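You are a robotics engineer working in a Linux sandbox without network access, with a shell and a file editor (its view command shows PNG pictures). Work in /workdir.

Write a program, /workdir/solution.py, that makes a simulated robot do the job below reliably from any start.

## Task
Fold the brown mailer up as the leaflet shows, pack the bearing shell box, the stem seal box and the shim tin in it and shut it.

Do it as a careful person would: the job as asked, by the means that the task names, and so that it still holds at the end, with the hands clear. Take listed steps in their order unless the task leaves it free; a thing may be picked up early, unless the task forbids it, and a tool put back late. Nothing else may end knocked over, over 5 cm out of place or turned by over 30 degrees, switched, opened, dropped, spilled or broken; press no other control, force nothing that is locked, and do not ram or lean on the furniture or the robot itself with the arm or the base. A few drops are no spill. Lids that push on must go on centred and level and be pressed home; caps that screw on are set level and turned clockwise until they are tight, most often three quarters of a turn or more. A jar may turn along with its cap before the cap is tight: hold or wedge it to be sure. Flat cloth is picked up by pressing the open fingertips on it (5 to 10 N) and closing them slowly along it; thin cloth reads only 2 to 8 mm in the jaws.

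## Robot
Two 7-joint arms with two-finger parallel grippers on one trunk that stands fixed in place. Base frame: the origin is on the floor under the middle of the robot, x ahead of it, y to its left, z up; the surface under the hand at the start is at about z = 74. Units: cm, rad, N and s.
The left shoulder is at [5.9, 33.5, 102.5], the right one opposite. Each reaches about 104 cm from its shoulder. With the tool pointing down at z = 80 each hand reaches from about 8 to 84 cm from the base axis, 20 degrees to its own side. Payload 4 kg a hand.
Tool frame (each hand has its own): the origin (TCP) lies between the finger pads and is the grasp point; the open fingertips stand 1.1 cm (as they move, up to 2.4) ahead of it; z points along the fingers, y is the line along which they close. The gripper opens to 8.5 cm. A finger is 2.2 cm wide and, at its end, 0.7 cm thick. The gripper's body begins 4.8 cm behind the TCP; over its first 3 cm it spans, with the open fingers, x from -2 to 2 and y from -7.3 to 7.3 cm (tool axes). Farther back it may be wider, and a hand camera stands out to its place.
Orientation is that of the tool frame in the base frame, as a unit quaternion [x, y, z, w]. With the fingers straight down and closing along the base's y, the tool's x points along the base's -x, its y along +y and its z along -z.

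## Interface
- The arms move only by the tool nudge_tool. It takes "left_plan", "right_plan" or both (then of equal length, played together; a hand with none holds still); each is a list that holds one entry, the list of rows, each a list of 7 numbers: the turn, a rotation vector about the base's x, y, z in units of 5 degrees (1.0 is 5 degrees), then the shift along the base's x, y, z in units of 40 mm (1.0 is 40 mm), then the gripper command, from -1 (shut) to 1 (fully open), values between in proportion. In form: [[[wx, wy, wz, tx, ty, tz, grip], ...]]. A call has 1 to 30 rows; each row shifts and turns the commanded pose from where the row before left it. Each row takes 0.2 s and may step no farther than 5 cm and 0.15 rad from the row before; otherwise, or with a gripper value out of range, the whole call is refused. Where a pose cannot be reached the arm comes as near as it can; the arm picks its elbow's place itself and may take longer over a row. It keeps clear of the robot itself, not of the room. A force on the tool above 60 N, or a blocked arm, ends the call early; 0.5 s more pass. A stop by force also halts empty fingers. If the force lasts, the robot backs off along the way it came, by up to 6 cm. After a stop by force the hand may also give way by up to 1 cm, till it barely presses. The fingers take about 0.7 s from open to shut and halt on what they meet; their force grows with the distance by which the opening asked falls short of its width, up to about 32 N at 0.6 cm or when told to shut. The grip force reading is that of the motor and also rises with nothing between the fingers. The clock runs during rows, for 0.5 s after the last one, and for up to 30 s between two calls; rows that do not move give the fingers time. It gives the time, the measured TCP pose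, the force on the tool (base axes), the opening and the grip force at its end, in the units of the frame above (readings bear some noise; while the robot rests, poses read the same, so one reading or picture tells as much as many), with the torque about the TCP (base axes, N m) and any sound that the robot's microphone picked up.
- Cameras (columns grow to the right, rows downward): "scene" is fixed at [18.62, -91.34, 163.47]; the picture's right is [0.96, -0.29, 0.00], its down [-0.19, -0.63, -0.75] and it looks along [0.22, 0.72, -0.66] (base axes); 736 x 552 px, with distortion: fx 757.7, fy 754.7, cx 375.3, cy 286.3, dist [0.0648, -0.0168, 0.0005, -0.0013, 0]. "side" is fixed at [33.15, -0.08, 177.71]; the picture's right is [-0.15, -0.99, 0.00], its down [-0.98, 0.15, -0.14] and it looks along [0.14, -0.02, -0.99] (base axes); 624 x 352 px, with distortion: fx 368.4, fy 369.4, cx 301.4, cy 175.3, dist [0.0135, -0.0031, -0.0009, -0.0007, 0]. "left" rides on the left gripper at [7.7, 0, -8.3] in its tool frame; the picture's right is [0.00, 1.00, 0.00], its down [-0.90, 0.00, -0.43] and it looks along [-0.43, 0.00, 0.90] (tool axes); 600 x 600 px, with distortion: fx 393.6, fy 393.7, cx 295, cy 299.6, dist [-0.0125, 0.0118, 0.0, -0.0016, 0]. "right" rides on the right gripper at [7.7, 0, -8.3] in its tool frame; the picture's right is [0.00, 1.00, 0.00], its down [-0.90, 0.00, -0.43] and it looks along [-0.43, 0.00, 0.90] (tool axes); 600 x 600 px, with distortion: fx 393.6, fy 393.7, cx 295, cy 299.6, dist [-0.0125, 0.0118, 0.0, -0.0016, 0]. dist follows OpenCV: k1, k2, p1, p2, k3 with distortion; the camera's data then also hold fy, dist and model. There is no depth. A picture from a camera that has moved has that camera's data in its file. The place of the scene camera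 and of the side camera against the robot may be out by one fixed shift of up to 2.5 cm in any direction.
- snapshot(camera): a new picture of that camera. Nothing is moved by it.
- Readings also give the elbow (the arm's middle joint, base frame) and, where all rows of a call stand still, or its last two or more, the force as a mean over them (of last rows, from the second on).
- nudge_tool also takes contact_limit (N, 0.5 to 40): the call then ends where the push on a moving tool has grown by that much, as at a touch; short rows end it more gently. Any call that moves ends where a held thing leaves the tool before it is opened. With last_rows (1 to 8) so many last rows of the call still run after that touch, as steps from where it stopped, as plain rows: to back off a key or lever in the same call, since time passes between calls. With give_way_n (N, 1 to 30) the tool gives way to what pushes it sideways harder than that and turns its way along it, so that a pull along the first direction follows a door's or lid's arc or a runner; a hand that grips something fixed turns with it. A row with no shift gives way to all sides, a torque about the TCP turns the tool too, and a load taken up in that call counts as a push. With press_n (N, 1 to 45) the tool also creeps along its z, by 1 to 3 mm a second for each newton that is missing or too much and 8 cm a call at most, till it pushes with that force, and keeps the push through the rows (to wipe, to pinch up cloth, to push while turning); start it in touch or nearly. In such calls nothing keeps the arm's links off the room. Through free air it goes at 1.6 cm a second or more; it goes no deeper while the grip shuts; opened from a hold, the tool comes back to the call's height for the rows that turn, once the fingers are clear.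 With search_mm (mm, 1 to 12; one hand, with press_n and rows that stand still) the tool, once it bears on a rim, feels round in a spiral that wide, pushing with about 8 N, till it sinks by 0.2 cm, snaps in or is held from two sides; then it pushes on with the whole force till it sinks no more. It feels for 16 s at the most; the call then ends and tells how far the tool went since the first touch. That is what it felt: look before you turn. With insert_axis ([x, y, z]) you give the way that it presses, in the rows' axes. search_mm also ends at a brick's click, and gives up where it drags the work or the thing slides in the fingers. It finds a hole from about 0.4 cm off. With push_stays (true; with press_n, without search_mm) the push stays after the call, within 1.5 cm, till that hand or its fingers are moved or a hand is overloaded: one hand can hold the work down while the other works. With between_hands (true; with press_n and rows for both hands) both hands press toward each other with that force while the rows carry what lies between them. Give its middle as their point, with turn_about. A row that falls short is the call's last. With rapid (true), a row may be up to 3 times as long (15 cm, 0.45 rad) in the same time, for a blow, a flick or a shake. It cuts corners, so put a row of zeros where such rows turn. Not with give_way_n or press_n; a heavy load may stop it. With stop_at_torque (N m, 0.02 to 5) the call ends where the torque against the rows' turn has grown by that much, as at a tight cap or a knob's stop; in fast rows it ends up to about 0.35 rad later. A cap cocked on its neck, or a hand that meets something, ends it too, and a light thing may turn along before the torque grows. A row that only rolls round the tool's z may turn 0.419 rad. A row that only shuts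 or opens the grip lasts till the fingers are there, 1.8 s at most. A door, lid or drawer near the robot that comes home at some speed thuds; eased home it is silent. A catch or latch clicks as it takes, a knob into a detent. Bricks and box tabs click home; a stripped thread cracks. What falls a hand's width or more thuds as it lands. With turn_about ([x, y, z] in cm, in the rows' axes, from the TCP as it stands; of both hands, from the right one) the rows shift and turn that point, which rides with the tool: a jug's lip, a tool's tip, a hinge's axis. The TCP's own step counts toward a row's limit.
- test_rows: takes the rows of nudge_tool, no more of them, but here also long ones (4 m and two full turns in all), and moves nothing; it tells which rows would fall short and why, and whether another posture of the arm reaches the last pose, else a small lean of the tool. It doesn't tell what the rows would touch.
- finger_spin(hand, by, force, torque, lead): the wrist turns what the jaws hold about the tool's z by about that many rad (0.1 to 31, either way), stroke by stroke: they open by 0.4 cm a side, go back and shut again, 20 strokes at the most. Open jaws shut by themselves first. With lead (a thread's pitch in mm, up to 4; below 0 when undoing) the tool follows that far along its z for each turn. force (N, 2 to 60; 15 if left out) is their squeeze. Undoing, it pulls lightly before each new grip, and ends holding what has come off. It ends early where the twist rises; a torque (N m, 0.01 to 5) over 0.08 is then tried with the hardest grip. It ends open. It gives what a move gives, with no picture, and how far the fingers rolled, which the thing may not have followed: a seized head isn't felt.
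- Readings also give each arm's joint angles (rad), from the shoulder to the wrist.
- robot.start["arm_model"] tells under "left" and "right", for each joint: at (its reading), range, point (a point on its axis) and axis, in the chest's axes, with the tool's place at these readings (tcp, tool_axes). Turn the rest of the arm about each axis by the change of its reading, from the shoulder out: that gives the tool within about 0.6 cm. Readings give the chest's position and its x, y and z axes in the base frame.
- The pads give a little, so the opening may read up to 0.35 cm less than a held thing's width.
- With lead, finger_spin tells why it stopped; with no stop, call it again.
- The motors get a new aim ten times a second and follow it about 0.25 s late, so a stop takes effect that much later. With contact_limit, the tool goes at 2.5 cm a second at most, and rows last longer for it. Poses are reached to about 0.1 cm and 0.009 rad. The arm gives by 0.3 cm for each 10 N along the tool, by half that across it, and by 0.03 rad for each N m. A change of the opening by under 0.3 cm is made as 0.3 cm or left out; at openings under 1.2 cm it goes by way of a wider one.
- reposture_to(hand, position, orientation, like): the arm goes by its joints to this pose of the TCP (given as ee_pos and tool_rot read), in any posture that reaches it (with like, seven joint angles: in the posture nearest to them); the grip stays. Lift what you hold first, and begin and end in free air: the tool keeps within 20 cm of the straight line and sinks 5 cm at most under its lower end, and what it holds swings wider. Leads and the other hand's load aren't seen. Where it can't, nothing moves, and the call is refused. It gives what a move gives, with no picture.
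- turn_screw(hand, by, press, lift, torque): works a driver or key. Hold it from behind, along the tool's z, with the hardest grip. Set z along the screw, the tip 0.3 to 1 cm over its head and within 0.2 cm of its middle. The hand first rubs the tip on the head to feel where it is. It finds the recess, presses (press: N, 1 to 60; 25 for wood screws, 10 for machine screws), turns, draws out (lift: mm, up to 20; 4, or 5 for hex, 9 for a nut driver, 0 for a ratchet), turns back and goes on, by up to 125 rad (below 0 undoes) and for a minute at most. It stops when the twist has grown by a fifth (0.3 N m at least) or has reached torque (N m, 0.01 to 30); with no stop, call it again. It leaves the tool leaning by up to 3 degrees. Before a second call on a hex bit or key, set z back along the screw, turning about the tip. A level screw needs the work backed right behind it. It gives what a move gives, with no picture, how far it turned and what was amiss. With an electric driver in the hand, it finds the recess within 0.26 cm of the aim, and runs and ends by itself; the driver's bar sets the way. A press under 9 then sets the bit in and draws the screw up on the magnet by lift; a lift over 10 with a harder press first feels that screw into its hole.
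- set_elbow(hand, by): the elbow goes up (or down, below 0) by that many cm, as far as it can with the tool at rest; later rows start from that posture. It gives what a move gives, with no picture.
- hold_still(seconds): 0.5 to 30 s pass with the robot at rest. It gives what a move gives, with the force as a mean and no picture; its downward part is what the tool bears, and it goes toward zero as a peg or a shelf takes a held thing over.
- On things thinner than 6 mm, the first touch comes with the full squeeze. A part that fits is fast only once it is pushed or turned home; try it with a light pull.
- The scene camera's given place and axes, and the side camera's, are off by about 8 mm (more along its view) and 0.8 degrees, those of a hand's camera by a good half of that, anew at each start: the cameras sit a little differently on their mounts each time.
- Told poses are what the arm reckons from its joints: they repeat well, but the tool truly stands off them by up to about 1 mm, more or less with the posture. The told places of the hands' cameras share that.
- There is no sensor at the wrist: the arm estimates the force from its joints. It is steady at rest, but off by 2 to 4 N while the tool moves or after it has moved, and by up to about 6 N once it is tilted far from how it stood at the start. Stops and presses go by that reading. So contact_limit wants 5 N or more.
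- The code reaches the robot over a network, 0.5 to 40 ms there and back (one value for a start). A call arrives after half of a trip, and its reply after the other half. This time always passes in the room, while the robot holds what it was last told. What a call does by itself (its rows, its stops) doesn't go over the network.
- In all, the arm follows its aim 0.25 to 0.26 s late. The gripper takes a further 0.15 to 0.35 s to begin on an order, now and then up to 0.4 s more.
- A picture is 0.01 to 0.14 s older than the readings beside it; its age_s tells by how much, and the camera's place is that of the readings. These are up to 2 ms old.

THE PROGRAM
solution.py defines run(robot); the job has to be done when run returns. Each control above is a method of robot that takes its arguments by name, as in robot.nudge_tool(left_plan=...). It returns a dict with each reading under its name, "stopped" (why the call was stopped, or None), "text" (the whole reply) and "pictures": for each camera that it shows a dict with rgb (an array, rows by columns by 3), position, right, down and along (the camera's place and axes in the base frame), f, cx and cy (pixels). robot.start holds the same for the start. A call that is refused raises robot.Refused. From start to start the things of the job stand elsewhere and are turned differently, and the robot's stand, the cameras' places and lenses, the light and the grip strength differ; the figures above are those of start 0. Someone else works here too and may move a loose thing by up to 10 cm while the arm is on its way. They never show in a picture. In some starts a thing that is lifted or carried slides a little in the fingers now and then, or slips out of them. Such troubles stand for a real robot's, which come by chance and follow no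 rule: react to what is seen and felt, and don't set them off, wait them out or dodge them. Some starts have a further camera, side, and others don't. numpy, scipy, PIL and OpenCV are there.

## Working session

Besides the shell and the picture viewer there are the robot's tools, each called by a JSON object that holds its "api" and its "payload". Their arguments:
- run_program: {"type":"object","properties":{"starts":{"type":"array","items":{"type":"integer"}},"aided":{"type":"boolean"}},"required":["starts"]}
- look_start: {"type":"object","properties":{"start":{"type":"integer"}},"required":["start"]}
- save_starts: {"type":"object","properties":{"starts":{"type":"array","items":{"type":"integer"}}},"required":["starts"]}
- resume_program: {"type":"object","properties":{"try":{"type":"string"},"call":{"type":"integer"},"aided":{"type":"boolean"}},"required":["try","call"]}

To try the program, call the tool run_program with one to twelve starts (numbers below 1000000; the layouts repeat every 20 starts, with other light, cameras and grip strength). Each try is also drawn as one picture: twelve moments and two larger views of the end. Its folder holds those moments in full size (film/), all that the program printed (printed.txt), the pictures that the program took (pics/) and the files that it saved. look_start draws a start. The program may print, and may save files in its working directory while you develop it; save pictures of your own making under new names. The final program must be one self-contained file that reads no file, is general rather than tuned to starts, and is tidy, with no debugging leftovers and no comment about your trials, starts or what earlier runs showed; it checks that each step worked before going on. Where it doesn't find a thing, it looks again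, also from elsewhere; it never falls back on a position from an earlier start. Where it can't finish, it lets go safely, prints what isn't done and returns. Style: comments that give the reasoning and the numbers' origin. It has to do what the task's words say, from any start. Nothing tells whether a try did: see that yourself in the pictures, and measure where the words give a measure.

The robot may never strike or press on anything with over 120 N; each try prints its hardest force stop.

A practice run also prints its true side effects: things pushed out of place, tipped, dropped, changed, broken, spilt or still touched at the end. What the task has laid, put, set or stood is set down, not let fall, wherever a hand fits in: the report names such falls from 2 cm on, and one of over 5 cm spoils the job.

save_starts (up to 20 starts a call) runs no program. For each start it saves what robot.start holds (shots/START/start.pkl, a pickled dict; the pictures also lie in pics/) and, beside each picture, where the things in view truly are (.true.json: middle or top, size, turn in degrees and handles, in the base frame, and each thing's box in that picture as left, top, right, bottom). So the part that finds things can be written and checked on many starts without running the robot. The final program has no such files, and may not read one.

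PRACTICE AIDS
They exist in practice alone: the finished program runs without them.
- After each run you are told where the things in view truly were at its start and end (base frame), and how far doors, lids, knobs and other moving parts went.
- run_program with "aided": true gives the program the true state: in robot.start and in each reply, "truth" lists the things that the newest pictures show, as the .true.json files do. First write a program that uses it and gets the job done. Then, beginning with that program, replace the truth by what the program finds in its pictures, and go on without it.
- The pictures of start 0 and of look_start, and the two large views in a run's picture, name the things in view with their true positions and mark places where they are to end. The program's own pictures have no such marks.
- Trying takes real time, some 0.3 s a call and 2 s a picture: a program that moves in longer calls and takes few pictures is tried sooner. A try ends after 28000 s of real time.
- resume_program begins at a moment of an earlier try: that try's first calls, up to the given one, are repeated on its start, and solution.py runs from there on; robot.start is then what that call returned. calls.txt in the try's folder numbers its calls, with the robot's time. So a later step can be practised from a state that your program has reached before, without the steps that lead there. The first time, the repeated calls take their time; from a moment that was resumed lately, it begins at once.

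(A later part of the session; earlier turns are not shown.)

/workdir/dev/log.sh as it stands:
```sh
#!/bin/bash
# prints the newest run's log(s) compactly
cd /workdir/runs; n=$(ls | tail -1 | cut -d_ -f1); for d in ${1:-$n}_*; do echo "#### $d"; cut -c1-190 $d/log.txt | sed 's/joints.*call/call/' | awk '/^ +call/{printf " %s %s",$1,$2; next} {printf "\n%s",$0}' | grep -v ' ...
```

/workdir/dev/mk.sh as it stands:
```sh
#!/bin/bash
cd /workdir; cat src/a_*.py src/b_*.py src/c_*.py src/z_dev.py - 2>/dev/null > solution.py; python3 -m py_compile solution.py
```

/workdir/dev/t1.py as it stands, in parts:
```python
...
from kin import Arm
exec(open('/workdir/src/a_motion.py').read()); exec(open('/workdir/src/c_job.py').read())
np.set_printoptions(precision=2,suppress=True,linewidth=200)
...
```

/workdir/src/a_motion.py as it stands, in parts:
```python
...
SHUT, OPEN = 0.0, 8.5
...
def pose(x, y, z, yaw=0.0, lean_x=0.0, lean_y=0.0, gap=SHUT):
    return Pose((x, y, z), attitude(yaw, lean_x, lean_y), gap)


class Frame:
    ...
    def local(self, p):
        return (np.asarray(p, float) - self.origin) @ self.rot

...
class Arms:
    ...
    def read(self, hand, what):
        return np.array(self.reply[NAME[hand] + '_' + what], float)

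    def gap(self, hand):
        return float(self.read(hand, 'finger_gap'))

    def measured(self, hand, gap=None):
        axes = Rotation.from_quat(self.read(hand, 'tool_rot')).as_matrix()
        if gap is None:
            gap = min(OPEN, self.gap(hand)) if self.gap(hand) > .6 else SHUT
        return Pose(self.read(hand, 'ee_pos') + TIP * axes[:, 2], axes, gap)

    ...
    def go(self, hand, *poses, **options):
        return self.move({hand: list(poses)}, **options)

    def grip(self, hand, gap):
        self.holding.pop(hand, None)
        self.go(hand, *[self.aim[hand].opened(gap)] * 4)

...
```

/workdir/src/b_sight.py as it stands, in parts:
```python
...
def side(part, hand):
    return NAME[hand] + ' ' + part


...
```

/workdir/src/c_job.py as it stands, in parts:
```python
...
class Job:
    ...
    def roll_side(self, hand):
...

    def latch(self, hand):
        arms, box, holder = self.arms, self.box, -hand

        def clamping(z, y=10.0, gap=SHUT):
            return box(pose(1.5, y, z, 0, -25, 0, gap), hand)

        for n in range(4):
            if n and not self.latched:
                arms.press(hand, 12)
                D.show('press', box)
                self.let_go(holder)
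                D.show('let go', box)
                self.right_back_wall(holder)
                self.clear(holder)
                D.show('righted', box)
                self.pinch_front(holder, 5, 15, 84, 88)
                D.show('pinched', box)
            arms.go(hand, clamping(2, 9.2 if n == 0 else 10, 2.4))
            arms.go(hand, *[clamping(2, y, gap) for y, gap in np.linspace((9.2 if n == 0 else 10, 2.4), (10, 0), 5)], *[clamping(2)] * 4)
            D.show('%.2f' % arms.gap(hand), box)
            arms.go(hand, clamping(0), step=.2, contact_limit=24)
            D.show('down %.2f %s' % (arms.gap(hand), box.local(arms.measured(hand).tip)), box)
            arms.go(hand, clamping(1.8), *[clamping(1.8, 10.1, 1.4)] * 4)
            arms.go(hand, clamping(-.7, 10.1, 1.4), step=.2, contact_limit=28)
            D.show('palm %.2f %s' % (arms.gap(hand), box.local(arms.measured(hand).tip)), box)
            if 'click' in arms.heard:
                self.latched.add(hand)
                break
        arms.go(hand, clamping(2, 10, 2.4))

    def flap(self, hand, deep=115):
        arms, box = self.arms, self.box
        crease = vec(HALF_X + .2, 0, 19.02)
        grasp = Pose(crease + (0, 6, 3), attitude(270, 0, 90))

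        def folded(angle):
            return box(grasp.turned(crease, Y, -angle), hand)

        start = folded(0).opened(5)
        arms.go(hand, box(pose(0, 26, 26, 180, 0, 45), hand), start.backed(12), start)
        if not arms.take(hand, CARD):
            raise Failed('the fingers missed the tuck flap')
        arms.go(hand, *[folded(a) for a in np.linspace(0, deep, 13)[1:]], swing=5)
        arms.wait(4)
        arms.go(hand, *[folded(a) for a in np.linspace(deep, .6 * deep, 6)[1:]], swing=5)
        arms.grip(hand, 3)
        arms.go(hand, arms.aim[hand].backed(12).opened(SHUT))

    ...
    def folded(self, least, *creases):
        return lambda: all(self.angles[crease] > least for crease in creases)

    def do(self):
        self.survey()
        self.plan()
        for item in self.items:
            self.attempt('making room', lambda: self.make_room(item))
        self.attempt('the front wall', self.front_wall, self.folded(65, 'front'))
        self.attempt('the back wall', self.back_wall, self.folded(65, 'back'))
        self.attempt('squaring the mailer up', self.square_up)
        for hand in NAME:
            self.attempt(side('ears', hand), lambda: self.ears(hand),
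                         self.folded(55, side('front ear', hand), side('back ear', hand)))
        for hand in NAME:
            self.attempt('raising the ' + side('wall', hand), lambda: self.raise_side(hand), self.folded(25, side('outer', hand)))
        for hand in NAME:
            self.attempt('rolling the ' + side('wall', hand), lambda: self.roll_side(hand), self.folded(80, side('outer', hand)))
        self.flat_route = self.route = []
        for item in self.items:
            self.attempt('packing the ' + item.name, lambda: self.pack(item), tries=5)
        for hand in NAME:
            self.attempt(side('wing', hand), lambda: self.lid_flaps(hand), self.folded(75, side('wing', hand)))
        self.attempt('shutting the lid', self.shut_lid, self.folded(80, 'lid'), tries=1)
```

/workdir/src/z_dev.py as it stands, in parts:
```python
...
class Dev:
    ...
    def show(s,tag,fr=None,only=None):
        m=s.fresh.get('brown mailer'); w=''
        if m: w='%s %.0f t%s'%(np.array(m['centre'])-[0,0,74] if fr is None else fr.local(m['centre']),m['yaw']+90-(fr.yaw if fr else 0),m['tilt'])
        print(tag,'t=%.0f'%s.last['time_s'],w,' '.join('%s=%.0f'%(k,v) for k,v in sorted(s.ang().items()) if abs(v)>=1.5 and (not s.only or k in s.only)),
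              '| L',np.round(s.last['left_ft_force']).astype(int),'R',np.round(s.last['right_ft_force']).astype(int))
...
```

{"api": "resume_program", "payload": {"try": "065_start58", "call": 211, "aided": true}}

```text
start 58: the program ran to its end; ended at 458 s after 10 calls; force stops 0; side effects: mailer front is still touched; picture: runs/070_start58/film.png
truly, at the start (base frame, cm): brown mailer middle [41.6, -7.9, 74.1], turned -65.0 degrees; bearing shell box middle [46.1, -35.5, 74.8], turned 16.0 degrees; brown mailer inside top [41.9, -7.7, 74.3], turned -65.0 degrees; stem seal box middle [35.7, 26.4, 74.8], turned -37.0 degrees; shim tin middle [60.5, -27.4, 74.8], turned 150.0 degrees; brown mailer left lid wing middle [53.7, 10.9, 74.1], turned to 0.0 degrees (shut 90.0, open 0.0); brown mailer left back ear middle [44.6, 7.7, 74.1], turned to 0.0 degrees (shut 90.0, open 0.0); brown mailer lid middle [58.8, 0.3, 74.1], turned to -0.0 degrees (shut 90.0, open 0.0); brown mailer right inner wall middle [50.7, -27.2, 74.1], turned to 0.0 degrees (shut 90.0, open 0.0); brown mailer back wall middle [50.3, -3.8, 74.1], turned to -0.0 degrees (shut 90.0, open 0.0); brown mailer tuck flap middle [67.0, 4.2, 74.1], turned to -0.0 degrees (shut 90.0, open 0.0); brown mailer right wall top middle [49.1, -23.8, 74.1], turned to 0.0 degrees (shut 90.0, open 0.0); brown mailer left outer wall middle [35.6, 4.5, 74.1], turned to 0.0 degrees (shut 90.0, open 0.0); brown mailer left wall top middle [34.0, 8.0, 74.1], turned to 0.0 degrees (shut 90.0, open 0.0); brown mailer right front ear middle [38.5, -23.5, 74.1], turned to -0.0 degrees (shut 90.0, open 0.0); brown mailer right outer wall middle [47.5, -20.4, 74.1], turned to 0.0 degrees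 (shut 90.0, open 0.0)
truly, at the end (base frame, cm): brown mailer middle [45.0, -7.7, 74.2], turned -90.0 degrees; bearing shell box middle [56.2, -38.6, 74.8], turned 154.0 degrees; brown mailer inside top [45.4, -7.7, 74.3], turned -90.0 degrees; stem seal box middle [35.7, 26.4, 74.8], turned -37.0 degrees; shim tin middle [66.3, -30.6, 74.8], turned 146.0 degrees; brown mailer left inner wall middle [45.0, 2.0, 77.7], turned to 94.5 degrees (shut 90.0, open 0.0); brown mailer left outer wall middle [45.0, 2.7, 77.6], turned to 89.6 degrees (shut 90.0, open 0.0); brown mailer left wall top middle [45.0, 2.4, 81.1], turned to 84.9 degrees (shut 90.0, open 0.0); brown mailer left back ear middle [48.6, 2.4, 77.6], turned to 89.5 degrees (shut 90.0, open 0.0); brown mailer left front ear middle [41.5, 2.4, 77.6], turned to 89.5 degrees (shut 90.0, open 0.0); brown mailer right front ear middle [41.5, -17.9, 77.6], turned to 84.7 degrees (shut 90.0, open 0.0); brown mailer front wall middle [38.8, -7.7, 77.6], turned to 88.1 degrees (shut 90.0, open 0.0); brown mailer right outer wall middle [45.0, -20.5, 76.5], turned to 42.9 degrees (shut 90.0, open 0.0); brown mailer right back ear middle [48.6, -18.0, 77.6], turned to 83.2 degrees (shut 90.0, open 0.0); brown mailer left lid wing middle [51.7, 4.1, 87.1], turned to 1.1 degrees (shut 90.0, open 0.0); brown mailer back wall middle [51.3, -7.6, 77.6], turned to 87.2 degrees (shut 90.0, open 0.0)
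truly, parts that move: brown mailer left lid wing turns from 90 (shut) to 0 (open) degrees: 0 at the start, 0 to 1.1 on the way, 1.1 at the end; brown mailer left back ear turns from 90 (shut) to 0 (open) degrees: 0 at the start, 0 to 92.9 on the way, 89.5 at the end; brown mailer lid turns from 90 (shut) to 0 (open) degrees: -0 at the start, -0 to -0 on the way, -0 at the end; brown mailer right inner wall turns from 90 (shut) to 0 (open) degrees: 0 at the start, 0 to 1.4 on the way, 1.3 at the end; brown mailer back wall turns from 90 (shut) to 0 (open) degrees: -0 at the start, -0 to 87.2 on the way, 87.2 at the end; brown mailer tuck flap turns from 90 (shut) to 0 (open) degrees: -0 at the start, -0 to -0 on the way, 0 at the end; brown mailer right wall top turns from 90 (shut) to 0 (open) degrees: 0 at the start, 0 to 1.3 on the way, 1.2 at the end; brown mailer left outer wall turns from 90 (shut) to 0 (open) degrees: 0 at the start, 0 to 90.4 on the way, 89.6 at the end
up g1.44 [1.45 9.99 1.9 ] lo 89.6 lt 84.9 li 94.5 sum 269.0 B 87.2 F 88.1 [ 0. -2. -2.]
```

```bash
cd /workdir; dev/log.sh | cut -c1-175
```

```text
#### 070_start58
start g0.92 [ 1.67 10.09  2.  ] lo 90.0 lt 70.4 li 109.7 sum 270.1 B 83.4 F 87.9 [-0. -3.  2.]
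open g1.44 [ 1.44 10.15  1.9 ] lo 89.9 lt 70.5 li 108.6 sum 269.0 B 83.1 F 87.9 [-1. -0. -1.]
z g1.44 [1.47 9.98 1.24] lo 90.3 lt 69.0 li 109.8 sum 269.1 B 83.4 F 87.9 [-2.  2. 14.]
shut g0.92 [ 1.45 10.02  1.22] lo 90.2 lt 70.7 li 109.4 sum 270.3 B 83.4 F 87.9 [-2.  1. 13.]
z g0.92 [ 1.45 10.02  1.21] lo 90.2 lt 71.5 li 108.7 sum 270.4 B 83.4 F 87.9 [-4.  4. 27.]
open g1.40 [ 1.45 10.03  1.25] lo 89.9 lt 73.5 li 105.7 sum 269.1 B 83.4 F 88.0 [ 0.  0. -0.]
  note: heard: click, click
z g1.40 [1.48 9.91 1.15] lo 90.2 lt 80.0 li 99.3 sum 269.5 B 87.0 F 88.0 [-1. -1. 11.]
shut g0.92 [ 1.46 10.03  1.12] lo 89.8 lt 81.1 li 99.3 sum 270.2 B 87.1 F 88.0 [-1. -1. 12.]
z g0.92 [ 1.47 10.02  1.12] lo 90.0 lt 81.1 li 99.3 sum 270.4 B 87.1 F 88.0 [-3.  2. 26.]
open g1.40 [ 1.43 10.03  1.18] lo 89.8 lt 80.4 li 99.0 sum 269.2 B 87.1 F 88.1 [-1. -2.  1.]
up g1.44 [1.45 9.99 1.9 ] lo 89.6 lt 84.9 li 94.5 sum 269.0 B 87.2 F 88.1 [ 0. -2. -2.]
```

```bash
cd /workdir; python3 - <<'E'
p='src/c_job.py'; s=open(p).read()
a=s.index("    def latch(self, hand):"); b=s.index("    def flap(self, hand")
s=s[:a]+'''    def latch(self, hand):
        arms, box = self.arms, self.box

        def clamping(z, gap=SHUT, y=10.05):
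            return box(pose(1.5, y, z, 0, -25, 0, gap), hand)

        arms.go(hand, *[clamping(2, gap, y) for gap, y in np.linspace((2.4, 9.2), (0, 10.05), 5)], *[clamping(2)] * 4)
        D.show('%.2f' % arms.gap(hand), box)
        for _ in range(6):
            arms.grip(hand, 1.4)
            arms.go(hand, clamping(.6, 1.4), clamping(-.1, 1.4), step=.2)
            D.show('palm %.2f %s' % (arms.gap(hand), box.local(arms.measured(hand).tip)), box)
            if 'click' in arms.heard:
                self.latched.add(hand)
                break
            arms.go(hand, clamping(.6, 1.4), *[clamping(.6)] * 5)
            arms.go(hand, clamping(-.1), step=.15)
            D.show('shut %.2f %s' % (arms.gap(hand), box.local(arms.measured(hand).tip)), box)
        arms.grip(hand, 1.4)
        arms.go(hand, clamping(2, 1.4), clamping(2, 2.4))

'''+s[b:]
s=s.replace("lambda: self.roll_side(hand), self.folded(80, side('outer', hand)))","lambda: self.roll_side(hand), lambda: hand in self.latched, tries=1)")
open(p,'w').write(s)
E
dev/mk.sh <<'E'
def test(j):
    j.do()
E
python3 - <<'E'
import json,glob
for d in sorted(glob.glob('/workdir/shots/*')):
    f=glob.glob(d+'/**/*scene.true.json',recursive=True)
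    if f:
        t=json.load(open(f[0])); t=t['things'] if isinstance(t,dict) else t
        print(d[-3:],[x['centre'][2] for x in t if x['name'] in('brown mailer','shim tin')],end=';')
E
```

```text
s/0 [74.1, 74.8];s/1 [74.1, 74.8];/10 [74.1, 74.8];/11 [74.1, 74.8];/12 [74.1, 74.8];/13 [74.1, 74.8];/14 [74.1, 74.8];/15 [74.1, 74.8];/16 [74.1, 74.8];/17 [74.1, 74.8];/18 [74.1, 74.8];/19 [74.1, 74.8];s/2 [74.1, 74.8];s/3 [74.1, 74.8];s/4 [74.1, 74.8];s/5 [74.1, 74.8];s/6 [74.1, 74.8];s/7 [74.1, 74.8];s/8 [74.1, 74.8];s/9 [74.1, 74.8];
```

{"api": "run_program", "payload": {"starts": [61,70,78,67,69,73], "aided": true}}

```text
start 61: the program ran to its end; ended at 755 s after 388 calls; force stops 0; side effects: none; picture: runs/071_start61/film.png
truly, at the start (base frame, cm): brown mailer middle [55.2, -7.3, 74.1], turned -87.0 degrees; bearing shell box middle [67.4, -33.8, 74.8], turned -107.0 degrees; brown mailer inside top [55.6, -7.3, 74.3], turned -87.0 degrees; stem seal box middle [85.7, 18.1, 74.8], turned -107.0 degrees; shim tin middle [55.0, -38.8, 74.8], turned -100.0 degrees; brown mailer left inner wall middle [54.1, 14.0, 74.1], turned to 0.0 degrees (shut 90.0, open 0.0); brown mailer right inner wall middle [56.3, -28.6, 74.1], turned to 0.0 degrees (shut 90.0, open 0.0); brown mailer left wall top middle [54.3, 10.3, 74.1], turned to 0.0 degrees (shut 90.0, open 0.0); brown mailer left outer wall middle [54.5, 6.5, 74.1], turned to 0.0 degrees (shut 90.0, open 0.0); brown mailer right wall top middle [56.1, -24.9, 74.1], turned to 0.0 degrees (shut 90.0, open 0.0); brown mailer left front ear middle [45.1, 4.9, 74.1], turned to -0.0 degrees (shut 90.0, open 0.0); brown mailer left back ear middle [64.0, 5.9, 74.1], turned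 to 0.0 degrees (shut 90.0, open 0.0); brown mailer right outer wall middle [55.9, -21.1, 74.1], turned to 0.0 degrees (shut 90.0, open 0.0); brown mailer right front ear middle [46.4, -20.5, 74.1], turned to -0.0 degrees (shut 90.0, open 0.0); brown mailer right back ear middle [65.3, -19.6, 74.1], turned to 0.0 degrees (shut 90.0, open 0.0); brown mailer left lid wing middle [73.6, 5.4, 74.1], turned to 0.0 degrees (shut 90.0, open 0.0)
truly, at the end (base frame, cm): brown mailer middle [51.1, -7.3, 74.1], turned -90.0 degrees; bearing shell box middle [51.4, -8.0, 75.1], turned 0.0 degrees; brown mailer inside top [51.5, -7.3, 74.3], turned -90.0 degrees; stem seal box middle [50.2, -1.4, 75.1], turned -179.0 degrees; shim tin middle [53.8, -13.1, 75.1], turned -73.0 degrees; brown mailer right wall top middle [51.1, -17.4, 81.0], turned to 92.9 degrees (shut 90.0, open 0.0); brown mailer left wall top middle [51.1, 2.7, 81.1], turned to 89.1 degrees (shut 90.0, open 0.0); brown mailer left front ear middle [47.6, 2.7, 77.5], turned to 89.5 degrees (shut 90.0, open 0.0); brown mailer right front ear middle [47.7, -17.4, 77.5], turned to 89.5 degrees (shut 90.0, open 0.0); brown mailer right lid wing middle [51.1, -16.5, 78.4], turned to 90.4 degrees (shut 90.0, open 0.0); brown mailer left lid wing middle [51.1, 1.8, 78.4], turned to 90.4 degrees (shut 90.0, open 0.0); brown mailer right outer wall middle [51.1, -17.7, 77.6], turned to 89.6 degrees (shut 90.0, open 0.0); brown mailer left outer wall middle [51.1, 3.0, 77.6], turned to 89.6 degrees (shut 90.0, open 0.0); brown mailer left inner wall middle [51.1, 2.3, 77.7], turned to 90.3 degrees (shut 90.0, open 0.0); brown mailer right inner wall middle [51.1, -17.0, 77.6], turned to 86.5 degrees (shut 90.0, open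 0.0); brown mailer right back ear middle [54.4, -17.3, 77.4], turned to 89.6 degrees (shut 90.0, open 0.0)
truly, parts that move: brown mailer left inner wall turns from 90 (shut) to 0 (open) degrees: 0 at the start, 0 to 107.4 on the way, 90.3 at the end; brown mailer right inner wall turns from 90 (shut) to 0 (open) degrees: 0 at the start, 0 to 101.9 on the way, 86.5 at the end; brown mailer left wall top turns from 90 (shut) to 0 (open) degrees: 0 at the start, 0 to 98.4 on the way, 89.1 at the end; brown mailer left outer wall turns from 90 (shut) to 0 (open) degrees: 0 at the start, -0.1 to 90.4 on the way, 89.6 at the end; brown mailer right wall top turns from 90 (shut) to 0 (open) degrees: 0 at the start, 0 to 99.9 on the way, 92.9 at the end; brown mailer left front ear turns from 90 (shut) to 0 (open) degrees: -0 at the start, -6.8 to 149.2 on the way, 89.5 at the end; brown mailer left back ear turns from 90 (shut) to 0 (open) degrees: 0 at the start, -34.7 to 146.5 on the way, 89.6 at the end; brown mailer right outer wall turns from 90 (shut) to 0 (open) degrees: 0 at the start, 0 to 90.4 on the way, 89.6 at the end
== 078_shut_lid_ t=755 [51.1 -7.3  0.1] 0 t0 B=91 F=89 lfe=90 li=90 lo=90 lt=89 lw=90 rbe=90 rfe=90 ri=86 ro=90 rt=93 rw=90 | L [ 1 -1  1] R [0 0 1]

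start 70: the program ran to its end; ended at 757 s after 392 calls; force stops 0; side effects: none; picture: runs/071_start70/film.png
truly, at the start (base frame, cm): brown mailer middle [37.9, -15.1, 74.1], turned -75.0 degrees; bearing shell box middle [43.6, -42.1, 74.8], turned 7.0 degrees; brown mailer inside top [38.2, -15.0, 74.3], turned -75.0 degrees; stem seal box middle [53.8, 16.7, 74.8], turned -77.0 degrees; shim tin middle [33.0, -41.0, 74.8], turned 71.0 degrees; brown mailer right inner wall middle [43.4, -35.7, 74.1], turned to 0.0 degrees (shut 90.0, open 0.0); brown mailer left lid wing middle [53.2, 1.3, 74.1], turned to 0.0 degrees (shut 90.0, open 0.0); brown mailer lid middle [56.2, -10.1, 74.1], turned to -0.0 degrees (shut 90.0, open 0.0); brown mailer right wall top middle [42.4, -32.1, 74.1], turned to 0.0 degrees (shut 90.0, open 0.0); brown mailer left back ear middle [43.7, -0.3, 74.1], turned to 0.0 degrees (shut 90.0, open 0.0); brown mailer tuck flap middle [65.0, -7.8, 74.1], turned to -0.0 degrees (shut 90.0, open 0.0); brown mailer back wall middle [47.1, -12.6, 74.1], turned to 0.0 degrees (shut 90.0, open 0.0); brown mailer right outer wall middle [41.4, -28.4, 74.1], turned to 0.0 degrees (shut 90.0, open 0.0); brown mailer right back ear middle [50.3, -24.9, 74.1], turned to 0.0 degrees (shut 90.0, open 0.0); brown mailer right lid wing middle [59.4, -21.5, 74.1], turned to 0.0 degrees (shut 90.0, open 0.0); brown mailer left outer wall middle [34.3, -1.8, 74.1], turned to 0.0 degrees (shut 90.0, open 0.0)
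truly, at the end (base frame, cm): brown mailer middle [43.9, -8.1, 74.1], turned -90.0 degrees; bearing shell box middle [44.2, -8.6, 75.1], turned 180.0 degrees; brown mailer inside top [44.3, -8.1, 74.3], turned -90.0 degrees; stem seal box middle [43.0, -2.0, 75.1], turned -179.0 degrees; shim tin middle [46.4, -13.8, 75.1], turned 173.0 degrees; brown mailer left lid wing middle [45.0, 1.1, 85.4], turned to 90.3 degrees (shut 90.0, open 0.0); brown mailer right lid wing middle [45.0, -17.2, 85.4], turned to 90.7 degrees (shut 90.0, open 0.0); brown mailer tuck flap middle [41.7, -8.1, 91.8], turned to 65.7 degrees (shut 90.0, open 0.0); brown mailer left wall top middle [43.9, 2.0, 81.1], turned to 87.5 degrees (shut 90.0, open 0.0); brown mailer right wall top middle [43.9, -18.1, 81.0], turned to 93.6 degrees (shut 90.0, open 0.0); brown mailer right front ear middle [40.5, -18.1, 77.5], turned to 89.5 degrees (shut 90.0, open 0.0); brown mailer left front ear middle [40.5, 2.0, 77.5], turned to 89.5 degrees (shut 90.0, open 0.0); brown mailer right outer wall middle [43.9, -18.4, 77.6], turned to 89.6 degrees (shut 90.0, open 0.0); brown mailer left outer wall middle [43.9, 2.3, 77.6], turned to 89.6 degrees (shut 90.0, open 0.0); brown mailer lid middle [47.4, -8.1, 86.5], turned to 24.1 degrees (shut 90.0, open 0.0); brown mailer left inner wall middle [43.9, 1.6, 77.7], turned to 91.9 degrees (shut 90.0, open 0.0)
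truly, parts that move: brown mailer right inner wall turns from 90 (shut) to 0 (open) degrees: 0 at the start, 0 to 109.1 on the way, 85.8 at the end; brown mailer left lid wing turns from 90 (shut) to 0 (open) degrees: 0 at the start, -10.8 to 155.7 on the way, 90.3 at the end; brown mailer lid turns from 90 (shut) to 0 (open) degrees: -0 at the start, -1.7 to 46.4 on the way, 24.1 at the end; brown mailer right wall top turns from 90 (shut) to 0 (open) degrees: 0 at the start, 0 to 99.8 on the way, 93.6 at the end; brown mailer left back ear turns from 90 (shut) to 0 (open) degrees: 0 at the start, -15.2 to 143.6 on the way, 89.6 at the end; brown mailer tuck flap turns from 90 (shut) to 0 (open) degrees: -0 at the start, -0.2 to 114.1 on the way, 65.7 at the end; brown mailer back wall turns from 90 (shut) to 0 (open) degrees: 0 at the start, -0.1 to 149.6 on the way, 91.1 at the end; brown mailer right outer wall turns from 90 (shut) to 0 (open) degrees: 0 at the start, 0 to 90.4 on the way, 89.6 at the end
at fail t=757 [43.9 -8.1  0.1] 0 t0 F=89 Lid=24 T=66 lfe=90 li=92 lo=90 lt=88 lw=90 rfe=90 ro=90 rt=94 rw=91 | L [2 2 1] R [ 1  0 -1]

start 78: the program ran to its end; ended at 731 s after 372 calls; force stops 0; side effects: none; picture: runs/071_start78/film.png
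truly, at the start (base frame, cm): brown mailer middle [41.6, -7.9, 74.1], turned -65.0 degrees; bearing shell box middle [46.1, -35.5, 74.8], turned 16.0 degrees; brown mailer inside top [41.9, -7.7, 74.3], turned -65.0 degrees; stem seal box middle [35.6, 26.4, 74.8], turned -37.0 degrees; shim tin middle [60.5, -27.4, 74.8], turned 150.0 degrees; brown mailer left lid wing middle [53.7, 10.9, 74.1], turned to 0.0 degrees (shut 90.0, open 0.0); brown mailer right inner wall middle [50.7, -27.1, 74.1], turned to 0.0 degrees (shut 90.0, open 0.0); brown mailer right wall top middle [49.1, -23.8, 74.1], turned to 0.0 degrees (shut 90.0, open 0.0); brown mailer left back ear middle [44.6, 7.7, 74.1], turned to 0.0 degrees (shut 90.0, open 0.0); brown mailer right outer wall middle [47.5, -20.4, 74.1], turned to 0.0 degrees (shut 90.0, open 0.0); brown mailer right front ear middle [38.5, -23.5, 74.1], turned to -0.0 degrees (shut 90.0, open 0.0); brown mailer lid middle [58.8, 0.3, 74.1], turned to -0.0 degrees (shut 90.0, open 0.0); brown mailer back wall middle [50.3, -3.8, 74.1], turned to -0.0 degrees (shut 90.0, open 0.0); brown mailer tuck flap middle [67.0, 4.2, 74.1], turned to -0.0 degrees (shut 90.0, open 0.0); brown mailer right back ear middle [55.6, -15.3, 74.1], turned to 0.0 degrees (shut 90.0, open 0.0); brown mailer left outer wall middle [35.6, 4.6, 74.1], turned to 0.0 degrees (shut 90.0, open 0.0)
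truly, at the end (base frame, cm): brown mailer middle [46.0, -7.8, 74.1], turned -90.0 degrees; bearing shell box middle [46.3, -8.4, 75.1], turned -180.0 degrees; brown mailer inside top [46.4, -7.8, 74.3], turned -90.0 degrees; stem seal box middle [45.8, -1.7, 75.1], turned -179.0 degrees; shim tin middle [48.7, -13.6, 75.1], turned 169.0 degrees; brown mailer left wall top middle [46.1, 2.2, 81.1], turned to 89.3 degrees (shut 90.0, open 0.0); brown mailer right wall top middle [46.0, -17.8, 81.0], turned to 93.6 degrees (shut 90.0, open 0.0); brown mailer left front ear middle [42.7, 2.2, 77.5], turned to 89.5 degrees (shut 90.0, open 0.0); brown mailer right front ear middle [42.5, -17.8, 77.5], turned to 89.5 degrees (shut 90.0, open 0.0); brown mailer left lid wing middle [46.1, 1.4, 78.5], turned to 89.6 degrees (shut 90.0, open 0.0); brown mailer right lid wing middle [46.0, -17.0, 78.5], turned to 91.4 degrees (shut 90.0, open 0.0); brown mailer left outer wall middle [46.1, 2.5, 77.6], turned to 89.6 degrees (shut 90.0, open 0.0); brown mailer right outer wall middle [46.0, -18.2, 77.6], turned to 89.6 degrees (shut 90.0, open 0.0); brown mailer left inner wall middle [46.1, 1.8, 77.7], turned to 90.1 degrees (shut 90.0, open 0.0); brown mailer right inner wall middle [46.0, -17.5, 77.6], turned to 85.8 degrees (shut 90.0, open 0.0); brown mailer left back ear middle [49.4, 2.2, 77.4], turned to 89.6 degrees (shut 90.0, open 0.0)
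truly, parts that move: brown mailer left lid wing turns from 90 (shut) to 0 (open) degrees: 0 at the start, -13.5 to 154.7 on the way, 89.6 at the end; brown mailer right inner wall turns from 90 (shut) to 0 (open) degrees: 0 at the start, 0 to 108.8 on the way, 85.8 at the end; brown mailer right wall top turns from 90 (shut) to 0 (open) degrees: 0 at the start, 0 to 100 on the way, 93.6 at the end; brown mailer left back ear turns from 90 (shut) to 0 (open) degrees: 0 at the start, -37.4 to 146.8 on the way, 89.6 at the end; brown mailer right outer wall turns from 90 (shut) to 0 (open) degrees: 0 at the start, 0 to 90.4 on the way, 89.6 at the end; brown mailer right front ear turns from 90 (shut) to 0 (open) degrees: -0 at the start, -11.8 to 156.6 on the way, 89.5 at the end; brown mailer lid turns from 90 (shut) to 0 (open) degrees: -0 at the start, -2 to 88.7 on the way, 88.7 at the end; brown mailer back wall turns from 90 (shut) to 0 (open) degrees: -0 at the start, -0.2 to 150.3 on the way, 91.1 at the end
== 075_shut_lid_ t=731 [46.  -7.8  0.1] 0 t0 B=91 F=89 lbe=90 lfe=90 li=90 lo=90 lt=89 lw=90 rfe=90 ri=86 ro=90 rt=94 rw=91 | L [-1 -2  1] R [-2 -1  2

start 67: the program ran to its end; ended at 698 s after 364 calls; force stops 0; side effects: none; picture: runs/071_start67/film.png
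truly, at the start (base frame, cm): brown mailer middle [46.7, 0.1, 74.1], turned -76.0 degrees; bearing shell box middle [42.5, -25.7, 74.8], turned -50.0 degrees; brown mailer inside top [47.1, 0.2, 74.3], turned -76.0 degrees; stem seal box middle [49.0, 31.6, 74.8], turned 85.0 degrees; shim tin middle [61.2, -24.1, 74.8], turned -19.0 degrees; brown mailer left back ear middle [52.8, 14.8, 74.1], turned to 0.0 degrees (shut 90.0, open 0.0); brown mailer left wall top middle [42.4, 17.2, 74.1], turned to 0.0 degrees (shut 90.0, open 0.0); brown mailer left outer wall middle [43.3, 13.5, 74.1], turned to 0.0 degrees (shut 90.0, open 0.0); brown mailer left inner wall middle [41.5, 20.8, 74.1], turned to 0.0 degrees (shut 90.0, open 0.0); brown mailer left lid wing middle [62.4, 16.1, 74.1], turned to 0.0 degrees (shut 90.0, open 0.0); brown mailer right inner wall middle [51.8, -20.6, 74.1], turned to 0.0 degrees (shut 90.0, open 0.0); brown mailer right wall top middle [50.9, -17.0, 74.1], turned to 0.0 degrees (shut 90.0, open 0.0); brown mailer back wall middle [56.0, 2.4, 74.1], turned to -0.0 degrees (shut 90.0, open 0.0); brown mailer right outer wall middle [50.0, -13.3, 74.1], turned to 0.0 degrees (shut 90.0, open 0.0); brown mailer right front ear middle [40.5, -14.6, 74.1], turned to -0.0 degrees (shut 90.0, open 0.0); brown mailer left front ear middle [34.4, 10.2, 74.1], turned to -0.0 degrees (shut 90.0, open 0.0)
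truly, at the end (base frame, cm): brown mailer middle [44.6, 0.0, 74.1], turned -91.0 degrees; bearing shell box middle [44.9, -0.6, 75.1], turned -1.0 degrees; brown mailer inside top [45.0, 0.0, 74.3], turned -91.0 degrees; stem seal box middle [43.4, 6.1, 75.1], turned 1.0 degrees; shim tin middle [47.4, -5.8, 75.1], turned -6.0 degrees; brown mailer right wall top middle [44.4, -10.0, 81.0], turned to 90.6 degrees (shut 90.0, open 0.0); brown mailer left wall top middle [44.8, 10.1, 81.0], turned to 92.9 degrees (shut 90.0, open 0.0); brown mailer left front ear middle [41.3, 10.1, 77.5], turned to 89.5 degrees (shut 90.0, open 0.0); brown mailer right front ear middle [41.0, -9.9, 77.5], turned to 89.5 degrees (shut 90.0, open 0.0); brown mailer right lid wing middle [44.5, -9.1, 78.3], turned to 91.1 degrees (shut 90.0, open 0.0); brown mailer left lid wing middle [44.8, 9.1, 78.3], turned to 92.0 degrees (shut 90.0, open 0.0); brown mailer right outer wall middle [44.4, -10.3, 77.6], turned to 89.6 degrees (shut 90.0, open 0.0); brown mailer left outer wall middle [44.8, 10.4, 77.6], turned to 89.6 degrees (shut 90.0, open 0.0); brown mailer right inner wall middle [44.5, -9.6, 77.6], turned to 88.8 degrees (shut 90.0, open 0.0); brown mailer left inner wall middle [44.7, 9.7, 77.6], turned to 86.5 degrees (shut 90.0, open 0.0); brown mailer right back ear middle [47.8, -10.0, 77.4], turned to 89.6 degrees (shut 90.0, open 0.0)
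truly, parts that move: brown mailer left back ear turns from 90 (shut) to 0 (open) degrees: 0 at the start, -36.2 to 147 on the way, 89.6 at the end; brown mailer left wall top turns from 90 (shut) to 0 (open) degrees: 0 at the start, 0 to 97.4 on the way, 92.9 at the end; brown mailer left outer wall turns from 90 (shut) to 0 (open) degrees: 0 at the start, 0 to 90.4 on the way, 89.6 at the end; brown mailer left inner wall turns from 90 (shut) to 0 (open) degrees: 0 at the start, 0 to 108.3 on the way, 86.5 at the end; brown mailer left lid wing turns from 90 (shut) to 0 (open) degrees: 0 at the start, -10.7 to 158.6 on the way, 92 at the end; brown mailer right inner wall turns from 90 (shut) to 0 (open) degrees: 0 at the start, 0 to 109.2 on the way, 88.8 at the end; brown mailer right wall top turns from 90 (shut) to 0 (open) degrees: 0 at the start, 0 to 99.1 on the way, 90.6 at the end; brown mailer back wall turns from 90 (shut) to 0 (open) degrees: -0 at the start, -0 to 151 on the way, 91.1 at the end
== 072_shut_lid_ t=698 [44.6  0.   0.1] -1 t0 B=91 F=89 lfe=90 li=86 lo=90 lt=93 lw=92 rbe=90 rfe=90 ri=89 ro=90 rt=91 rw=91 | L [-1  0  2] R [-1  1 -

start 69: the program ran to its end; ended at 687 s after 345 calls; force stops 0; side effects: none; picture: runs/071_start69/film.png
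truly, at the start (base frame, cm): brown mailer middle [46.7, 0.3, 74.1], turned -75.0 degrees; bearing shell box middle [58.8, -29.0, 74.8], turned 77.0 degrees; brown mailer inside top [47.1, 0.4, 74.3], turned -75.0 degrees; stem seal box middle [71.8, 31.5, 74.8], turned 83.0 degrees; shim tin middle [65.6, -18.5, 74.8], turned 151.0 degrees; brown mailer left back ear middle [52.5, 15.1, 74.1], turned to 0.0 degrees (shut 90.0, open 0.0); brown mailer left outer wall middle [43.1, 13.7, 74.1], turned to 0.0 degrees (shut 90.0, open 0.0); brown mailer left wall top middle [42.1, 17.3, 74.1], turned to 0.0 degrees (shut 90.0, open 0.0); brown mailer left lid wing middle [62.1, 16.7, 74.1], turned to 0.0 degrees (shut 90.0, open 0.0); brown mailer left inner wall middle [41.1, 20.9, 74.1], turned to 0.0 degrees (shut 90.0, open 0.0); brown mailer back wall middle [56.0, 2.9, 74.1], turned to -0.0 degrees (shut 90.0, open 0.0); brown mailer lid middle [65.1, 5.3, 74.1], turned to -0.0 degrees (shut 90.0, open 0.0); brown mailer right front ear middle [41.0, -14.5, 74.1], turned to -0.0 degrees (shut 90.0, open 0.0); brown mailer left front ear middle [34.3, 10.2, 74.1], turned to -0.0 degrees (shut 90.0, open 0.0); brown mailer right outer wall middle [50.4, -13.0, 74.1], turned to 0.0 degrees (shut 90.0, open 0.0); brown mailer right wall top middle [51.4, -16.6, 74.1], turned to 0.0 degrees (shut 90.0, open 0.0)
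truly, at the end (base frame, cm): brown mailer middle [41.6, 0.3, 74.1], turned -90.0 degrees; bearing shell box middle [42.3, 0.2, 75.1], turned -180.0 degrees; brown mailer inside top [42.0, 0.3, 74.3], turned -90.0 degrees; stem seal box middle [40.3, 6.8, 75.1], turned 1.0 degrees; shim tin middle [43.8, -5.1, 75.1], turned 153.0 degrees; brown mailer left lid wing middle [44.8, 9.5, 87.0], turned to 91.2 degrees (shut 90.0, open 0.0); brown mailer right lid wing middle [44.8, -8.9, 87.0], turned to 90.2 degrees (shut 90.0, open 0.0); brown mailer tuck flap middle [44.3, 0.3, 94.2], turned to 65.4 degrees (shut 90.0, open 0.0); brown mailer left wall top middle [41.6, 10.3, 81.0], turned to 93.2 degrees (shut 90.0, open 0.0); brown mailer right wall top middle [41.7, -9.7, 81.0], turned to 91.4 degrees (shut 90.0, open 0.0); brown mailer left front ear middle [38.2, 10.3, 77.5], turned to 89.5 degrees (shut 90.0, open 0.0); brown mailer left outer wall middle [41.6, 10.7, 77.6], turned to 89.6 degrees (shut 90.0, open 0.0); brown mailer left inner wall middle [41.6, 10.0, 77.6], turned to 86.2 degrees (shut 90.0, open 0.0); brown mailer lid middle [47.4, 0.3, 87.0], turned to 1.2 degrees (shut 90.0, open 0.0); brown mailer left back ear middle [44.9, 10.3, 77.4], turned to 89.6 degrees (shut 90.0, open 0.0); brown mailer right outer wall middle [41.7, -10.0, 77.6], turned to 89.6 degrees (shut 90.0, open 0.0)
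truly, parts that move: brown mailer left back ear turns from 90 (shut) to 0 (open) degrees: 0 at the start, -35.4 to 149 on the way, 89.6 at the end; brown mailer left outer wall turns from 90 (shut) to 0 (open) degrees: 0 at the start, 0 to 90.4 on the way, 89.6 at the end; brown mailer left wall top turns from 90 (shut) to 0 (open) degrees: 0 at the start, 0 to 98.7 on the way, 93.2 at the end; brown mailer left lid wing turns from 90 (shut) to 0 (open) degrees: 0 at the start, -10.2 to 157.3 on the way, 91.2 at the end; brown mailer left inner wall turns from 90 (shut) to 0 (open) degrees: 0 at the start, 0 to 109.3 on the way, 86.2 at the end; brown mailer back wall turns from 90 (shut) to 0 (open) degrees: -0 at the start, -0 to 150.6 on the way, 91.1 at the end; brown mailer lid turns from 90 (shut) to 0 (open) degrees: -0 at the start, -9.2 to 2.2 on the way, 1.2 at the end; brown mailer right front ear turns from 90 (shut) to 0 (open) degrees: -0 at the start, -13.2 to 152.6 on the way, 89.5 at the end
at fail t=687 [41.6  0.3  0.1] 0 t0 B=91 F=89 T=65 lbe=90 lfe=90 li=86 lo=90 lt=93 lw=91 ro=90 rt=91 rw=90 | L [-1  0  0] R [ 3 -1 -1]

start 73: the program ran to its end; ended at 664 s after 335 calls; force stops 0; side effects: none; picture: runs/071_start73/film.png
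truly, at the start (base frame, cm): brown mailer middle [56.3, 6.7, 74.1], turned -99.0 degrees; bearing shell box middle [66.8, -29.2, 74.8], turned 166.0 degrees; brown mailer inside top [56.7, 6.7, 74.3], turned -99.0 degrees; stem seal box middle [72.5, 31.4, 74.8], turned -86.0 degrees; shim tin middle [56.4, -34.4, 74.8], turned -159.0 degrees; brown mailer front wall middle [46.8, 8.2, 74.1], turned to 0.0 degrees (shut 90.0, open 0.0); brown mailer left front ear middle [48.9, 20.8, 74.1], turned to -0.0 degrees (shut 90.0, open 0.0); brown mailer right inner wall middle [53.1, -14.3, 74.1], turned to 0.0 degrees (shut 90.0, open 0.0); brown mailer right wall top middle [53.6, -10.7, 74.1], turned to 0.0 degrees (shut 90.0, open 0.0); brown mailer right front ear middle [45.0, -4.4, 74.1], turned to -0.0 degrees (shut 90.0, open 0.0); brown mailer left outer wall middle [58.4, 20.4, 74.1], turned to 0.0 degrees (shut 90.0, open 0.0); brown mailer right outer wall middle [54.2, -6.9, 74.1], turned to 0.0 degrees (shut 90.0, open 0.0); brown mailer left wall top middle [59.0, 24.1, 74.1], turned to 0.0 degrees (shut 90.0, open 0.0); brown mailer left inner wall middle [59.5, 27.8, 74.1], turned to 0.0 degrees (shut 90.0, open 0.0); brown mailer back wall middle [65.8, 5.3, 74.1], turned to -0.0 degrees (shut 90.0, open 0.0); brown mailer left back ear middle [67.6, 17.9, 74.1], turned to 0.0 degrees (shut 90.0, open 0.0)
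truly, at the end (base frame, cm): brown mailer middle [48.3, 2.0, 74.1], turned -90.0 degrees; bearing shell box middle [48.7, 1.4, 75.1], turned 180.0 degrees; brown mailer inside top [48.7, 2.0, 74.3], turned -90.0 degrees; stem seal box middle [47.2, 8.0, 75.1], turned -179.0 degrees; shim tin middle [50.7, -3.9, 75.1], turned -141.0 degrees; brown mailer left wall top middle [48.4, 12.0, 81.0], turned to 93.8 degrees (shut 90.0, open 0.0); brown mailer right wall top middle [48.2, -8.0, 81.1], turned to 89.7 degrees (shut 90.0, open 0.0); brown mailer left front ear middle [45.0, 12.1, 77.5], turned to 89.5 degrees (shut 90.0, open 0.0); brown mailer right front ear middle [44.8, -8.0, 77.5], turned to 89.5 degrees (shut 90.0, open 0.0); brown mailer left lid wing middle [48.4, 11.2, 78.5], turned to 90.8 degrees (shut 90.0, open 0.0); brown mailer right lid wing middle [48.2, -7.1, 78.5], turned to 91.2 degrees (shut 90.0, open 0.0); brown mailer left outer wall middle [48.4, 12.4, 77.6], turned to 89.6 degrees (shut 90.0, open 0.0); brown mailer right outer wall middle [48.2, -8.3, 77.6], turned to 89.6 degrees (shut 90.0, open 0.0); brown mailer left inner wall middle [48.4, 11.7, 77.6], turned to 85.6 degrees (shut 90.0, open 0.0); brown mailer right inner wall middle [48.2, -7.6, 77.7], turned to 89.7 degrees (shut 90.0, open 0.0); brown mailer left back ear middle [51.7, 12.0, 77.4], turned to 89.6 degrees (shut 90.0, open 0.0)
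truly, parts that move: brown mailer front wall turns from 90 (shut) to 0 (open) degrees: 0 at the start, 0 to 141.2 on the way, 89.3 at the end; brown mailer left front ear turns from 90 (shut) to 0 (open) degrees: -0 at the start, -13 to 152.4 on the way, 89.5 at the end; brown mailer right inner wall turns from 90 (shut) to 0 (open) degrees: 0 at the start, 0 to 108.5 on the way, 89.7 at the end; brown mailer right wall top turns from 90 (shut) to 0 (open) degrees: 0 at the start, 0 to 99.4 on the way, 89.7 at the end; brown mailer right front ear turns from 90 (shut) to 0 (open) degrees: -0 at the start, -13 to 147.7 on the way, 89.5 at the end; brown mailer left outer wall turns from 90 (shut) to 0 (open) degrees: 0 at the start, 0 to 90.4 on the way, 89.6 at the end; brown mailer right outer wall turns from 90 (shut) to 0 (open) degrees: 0 at the start, 0 to 90.4 on the way, 89.6 at the end; brown mailer left wall top turns from 90 (shut) to 0 (open) degrees: 0 at the start, 0 to 94.6 on the way, 93.8 at the end
== 066_shut_lid_ t=664 [48.3  2.   0.1] 0 t0 B=91 F=89 lbe=90 lfe=90 li=86 lo=90 lt=94 lw=91 rfe=90 ri=90 ro=90 rt=90 rw=91 | L [-1 -1 -1] R [ 2  1 -1
```

```bash
cd /workdir; for s in 70 69; do cut -c1-170 runs/071_start$s/log.txt | grep -v joints | sed -n '/-- left wing/,$p'; done; for s in 61 70 78 67 69 73; do echo $s; grep -v joints runs/071_start$s/log.txt | cut -c1-150 | grep '^palm\|not done\|: the\|: a \|could not\|note: [^h]\|LOW' ; done
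```

```text
-- left wing
deep t=671 [ 0.1 -0.1  0.1] 0 t0 B=91 F=89 T=65 lbe=90 li=92 lt=88 lw=156 rfe=90 ri=86 ro=90 rt=94 | L [2 6 0] R [ 0 -2  1]
== 074_lid_flaps_ t=688 [44.1 -8.   0.1] 0 t0 F=89 T=65 lfe=90 li=92 lo=90 lt=88 lw=90 rfe=90 ri=86 ro=90 rt=94 | L [2 1 2] R [1 0 0]
-- right wing
deep t=712 [-0.1 -0.   0.1] 1 t0 B=90 F=89 Lid=-2 T=65 lfe=90 li=92 lo=90 lt=88 rbe=90 ri=86 rt=94 rw=156 | L [0 2 1] R [ 1 -4  1]
== 077_lid_flaps_ t=729 [44.  -8.1  0.1] 0 t0 F=89 T=65 lfe=90 li=92 lo=90 lt=88 lw=90 rfe=90 ri=86 ro=90 rt=94 rw=91 | L [4 2 0] R [ 1  0 -2]
-- shutting the lid
caught t=742 [0.  0.  0.1] 0 t0 B=91 F=89 Lid=7 T=86 lbe=90 lfe=90 li=92 lo=90 lt=88 lw=90 rw=91 | L [3 2 1] R [2 1 0]
35 g5.42/5.37 t=744 [0.  0.  0.1] 0 t0 B=91 F=89 Lid=31 T=89 lbe=90 lfe=90 li=92 lo=90 lt=88 lw=90 rw=91 | L [2 3 1] R [2 0 5]
51 g6.19/5.29 t=747 [0.  0.  0.1] 0 t0 B=91 F=89 Lid=46 T=101 lbe=90 li=92 lo=90 lt=88 lw=90 rt=94 rw=91 | L [2 3 1] R [ 0 -1  2]
shutting the lid: wedged
== 079_back_off_ t=757 [43.9 -8.1  0.1] 0 t0 F=89 Lid=24 T=66 lfe=90 li=92 lo=90 lt=88 lw=90 rfe=90 ro=90 rt=94 rw=91 | L [2 2 1] R [ 1  0 -1]
FAILED shutting the lid
at fail t=757 [43.9 -8.1  0.1] 0 t0 F=89 Lid=24 T=66 lfe=90 li=92 lo=90 lt=88 lw=90 rfe=90 ro=90 rt=94 rw=91 | L [2 2 1] R [ 1  0 -1]
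-- left wing
deep t=599 [-0.1 -0.1  0.2] -1 t0 B=91 F=89 T=65 lbe=90 li=86 lt=94 lw=156 rfe=90 ri=88 ro=90 rt=92 | L [-2  4  0] R [ 1 -4  0]
== 064_lid_flaps_ t=618 [45.3  0.3  0.1] 0 t0 F=89 T=65 lfe=90 li=86 lo=90 lt=94 lw=91 rfe=90 ri=88 ro=90 rt=92 | L [-2  1  0] R [ 1 -1  0]
-- right wing
deep t=641 [-0.1  0.2  0.1] 1 t0 B=90 F=89 T=65 lfe=90 li=86 lo=90 lt=94 rbe=90 ri=88 rt=92 rw=155 | L [-1  3  1] R [ 0 -4 -1]
== 067_lid_flaps_ t=659 [45.1  0.4  0.1] 0 t0 F=89 T=65 lfe=90 li=86 lo=90 lt=93 lw=91 rfe=90 ri=88 ro=90 rt=92 rw=90 | L [-2  0 -1] R [ 1 -2  0]
-- shutting the lid
caught t=673 [-3.2  0.   0.2] 0 t1 B=89 F=89 Lid=-9 T=76 lbe=90 lw=91 rbe=90 rfe=90 ri=88 ro=90 rt=91 rw=90 | L [-1  0  0] R [ 2 -2 -1]
35 g6.42/5.37 t=676 [-3.5 -0.1  0.1] 0 t0 B=91 F=89 Lid=2 T=90 lt=93 lw=91 rbe=90 rfe=90 ri=88 ro=90 rt=91 rw=90 | L [ 6  2 21] R [ 3 -2 -2]
shutting the lid: wedged
== 069_back_off_ t=687 [41.6  0.3  0.1] 0 t0 B=91 F=89 T=65 lbe=90 lfe=90 li=86 lo=90 lt=93 lw=91 ro=90 rt=91 rw=90 | L [-1  0  0] R [ 3 -1 -1]
FAILED shutting the lid
at fail t=687 [41.6  0.3  0.1] 0 t0 B=91 F=89 T=65 lbe=90 lfe=90 li=86 lo=90 lt=93 lw=91 ro=90 rt=91 rw=90 | L [-1  0  0] R [ 3 -1 -1]
61
  LEFT THE TOOL stopped in row 7 (left hand): the held thing left the tool; the commanded pose is now the measured one {1: np.float64(7.0)} [0.0, 0.0]
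making room: the left hand lost what it held
palm 1.43 [1.35 9.76 1.06] t=438 [-0.4 -0.   0.1] 0 t0 B=88 F=88 lbe=90 lfe=90 li=90 lo=90 lt=90 rbe=85 rfe=92 ro=46 rt=6 | L [-3  2 24] R [1 1 1]
palm 1.85 [ 1.13 -9.63  1.17] t=485 [-0.2  0.   0.1] 0 t0 B=88 F=88 lbe=90 lfe=90 li=90 lo=90 lt=90 rbe=90 rfe=90 ri=98 ro=89 rt=75 | L [ 1 -3 -1] R [
palm 1.43 [ 1.27 -9.73  0.95] t=494 [-0.1  0.1  0.2] 0 t0 B=89 F=88 lbe=90 lfe=90 li=90 lo=90 lt=90 rbe=90 rfe=90 ri=86 ro=90 rt=94 | L [ 2 -2  1] R [
70
palm 1.44 [1.35 9.93 1.19] t=451 [-0.2  0.   0.1] 0 t0 B=83 F=88 lbe=90 lfe=90 li=109 lo=90 lt=69 rbe=85 rfe=88 ro=45 | L [-2  4 29] R [1 2 0]
palm 1.44 [1.41 9.85 1.01] t=459 [-0.2  0.   0.1] 0 t0 B=86 F=88 lbe=90 lfe=90 li=92 lo=90 lt=89 rbe=85 rfe=88 ro=45 | L [-4  6 27] R [0 0 2]
palm 1.44 [ 1.3  -9.88  0.96] t=504 [-0.2  0.   0.1] 0 t0 B=89 F=88 lbe=90 lfe=90 li=91 lo=90 lt=88 rbe=90 rfe=90 ri=86 ro=90 rt=94 | L [ 5 -2  0] R [
  LEFT THE TOOL stopped in row 11 (left hand): the held thing left the tool; the commanded pose is now the measured one {1: np.float64(5.0)} [3.92, 0.
packing the stem seal box: the left hand lost what it held
78
palm 1.44 [1.81 9.98 1.01] t=429 [-0.1 -0.   0.1] 0 t0 B=86 F=88 lbe=90 lfe=90 li=90 lo=90 lt=90 rbe=83 rfe=90 ro=44 | L [-3  4 25] R [-1 -2  0]
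palm 1.44 [ 1.45 -9.93  0.94] t=475 [ 0.3 -0.   0.1] -0 t0 B=89 F=88 lbe=90 lfe=90 li=90 lo=90 lt=90 rbe=90 rfe=90 ri=86 ro=90 rt=94 | L [ 4 -2  1] R 
67
palm 1.40 [1.29 9.83 0.96] t=403 [-0.1  0.   0.1] -0 t0 B=88 F=88 lbe=90 lfe=90 li=86 lo=90 lt=94 rbe=84 rfe=87 ro=45 | L [-6  5 44] R [ 1  0 -1]
palm 1.44 [ 1.33 -9.86  1.11] t=448 [-0.3 -0.   0.1] 0 t0 B=89 F=89 lbe=90 lfe=90 li=86 lo=90 lt=94 rbe=90 rfe=90 ri=89 ro=90 rt=92 | L [0 0 2] R [-4 
69
palm 1.41 [1.52 9.67 0.99] t=388 [ 0.1 -0.1  0.2] 0 t0 B=88 F=88 lbe=90 lfe=90 li=86 lo=90 lt=94 rbe=86 rfe=88 ro=46 | L [-8  5 49] R [ 3 -1  0]
palm 1.48 [ 1.61 -9.67  1.06] t=434 [-0.1  0.1  0.2] 0 t0 B=89 F=88 lbe=90 lfe=90 li=86 lo=90 lt=94 rbe=90 rfe=90 ri=88 ro=90 rt=92 | L [ 0  1 -1] R [
73
palm 1.43 [1.3  9.68 0.97] t=364 [-0.1 -0.1  0.2] 0 t0 B=87 F=88 lbe=90 lfe=90 li=85 lo=90 lt=95 rbe=84 rfe=85 ro=44 | L [-9  1 51] R [3 2 2]
palm 1.43 [ 1.34 -9.99  1.06] t=410 [-0.3  0.   0.1] 0 t0 B=89 F=88 lbe=90 lfe=90 li=85 lo=90 lt=94 rbe=90 rfe=90 ri=89 ro=90 rt=91 | L [ 1 -1  0] R [
```

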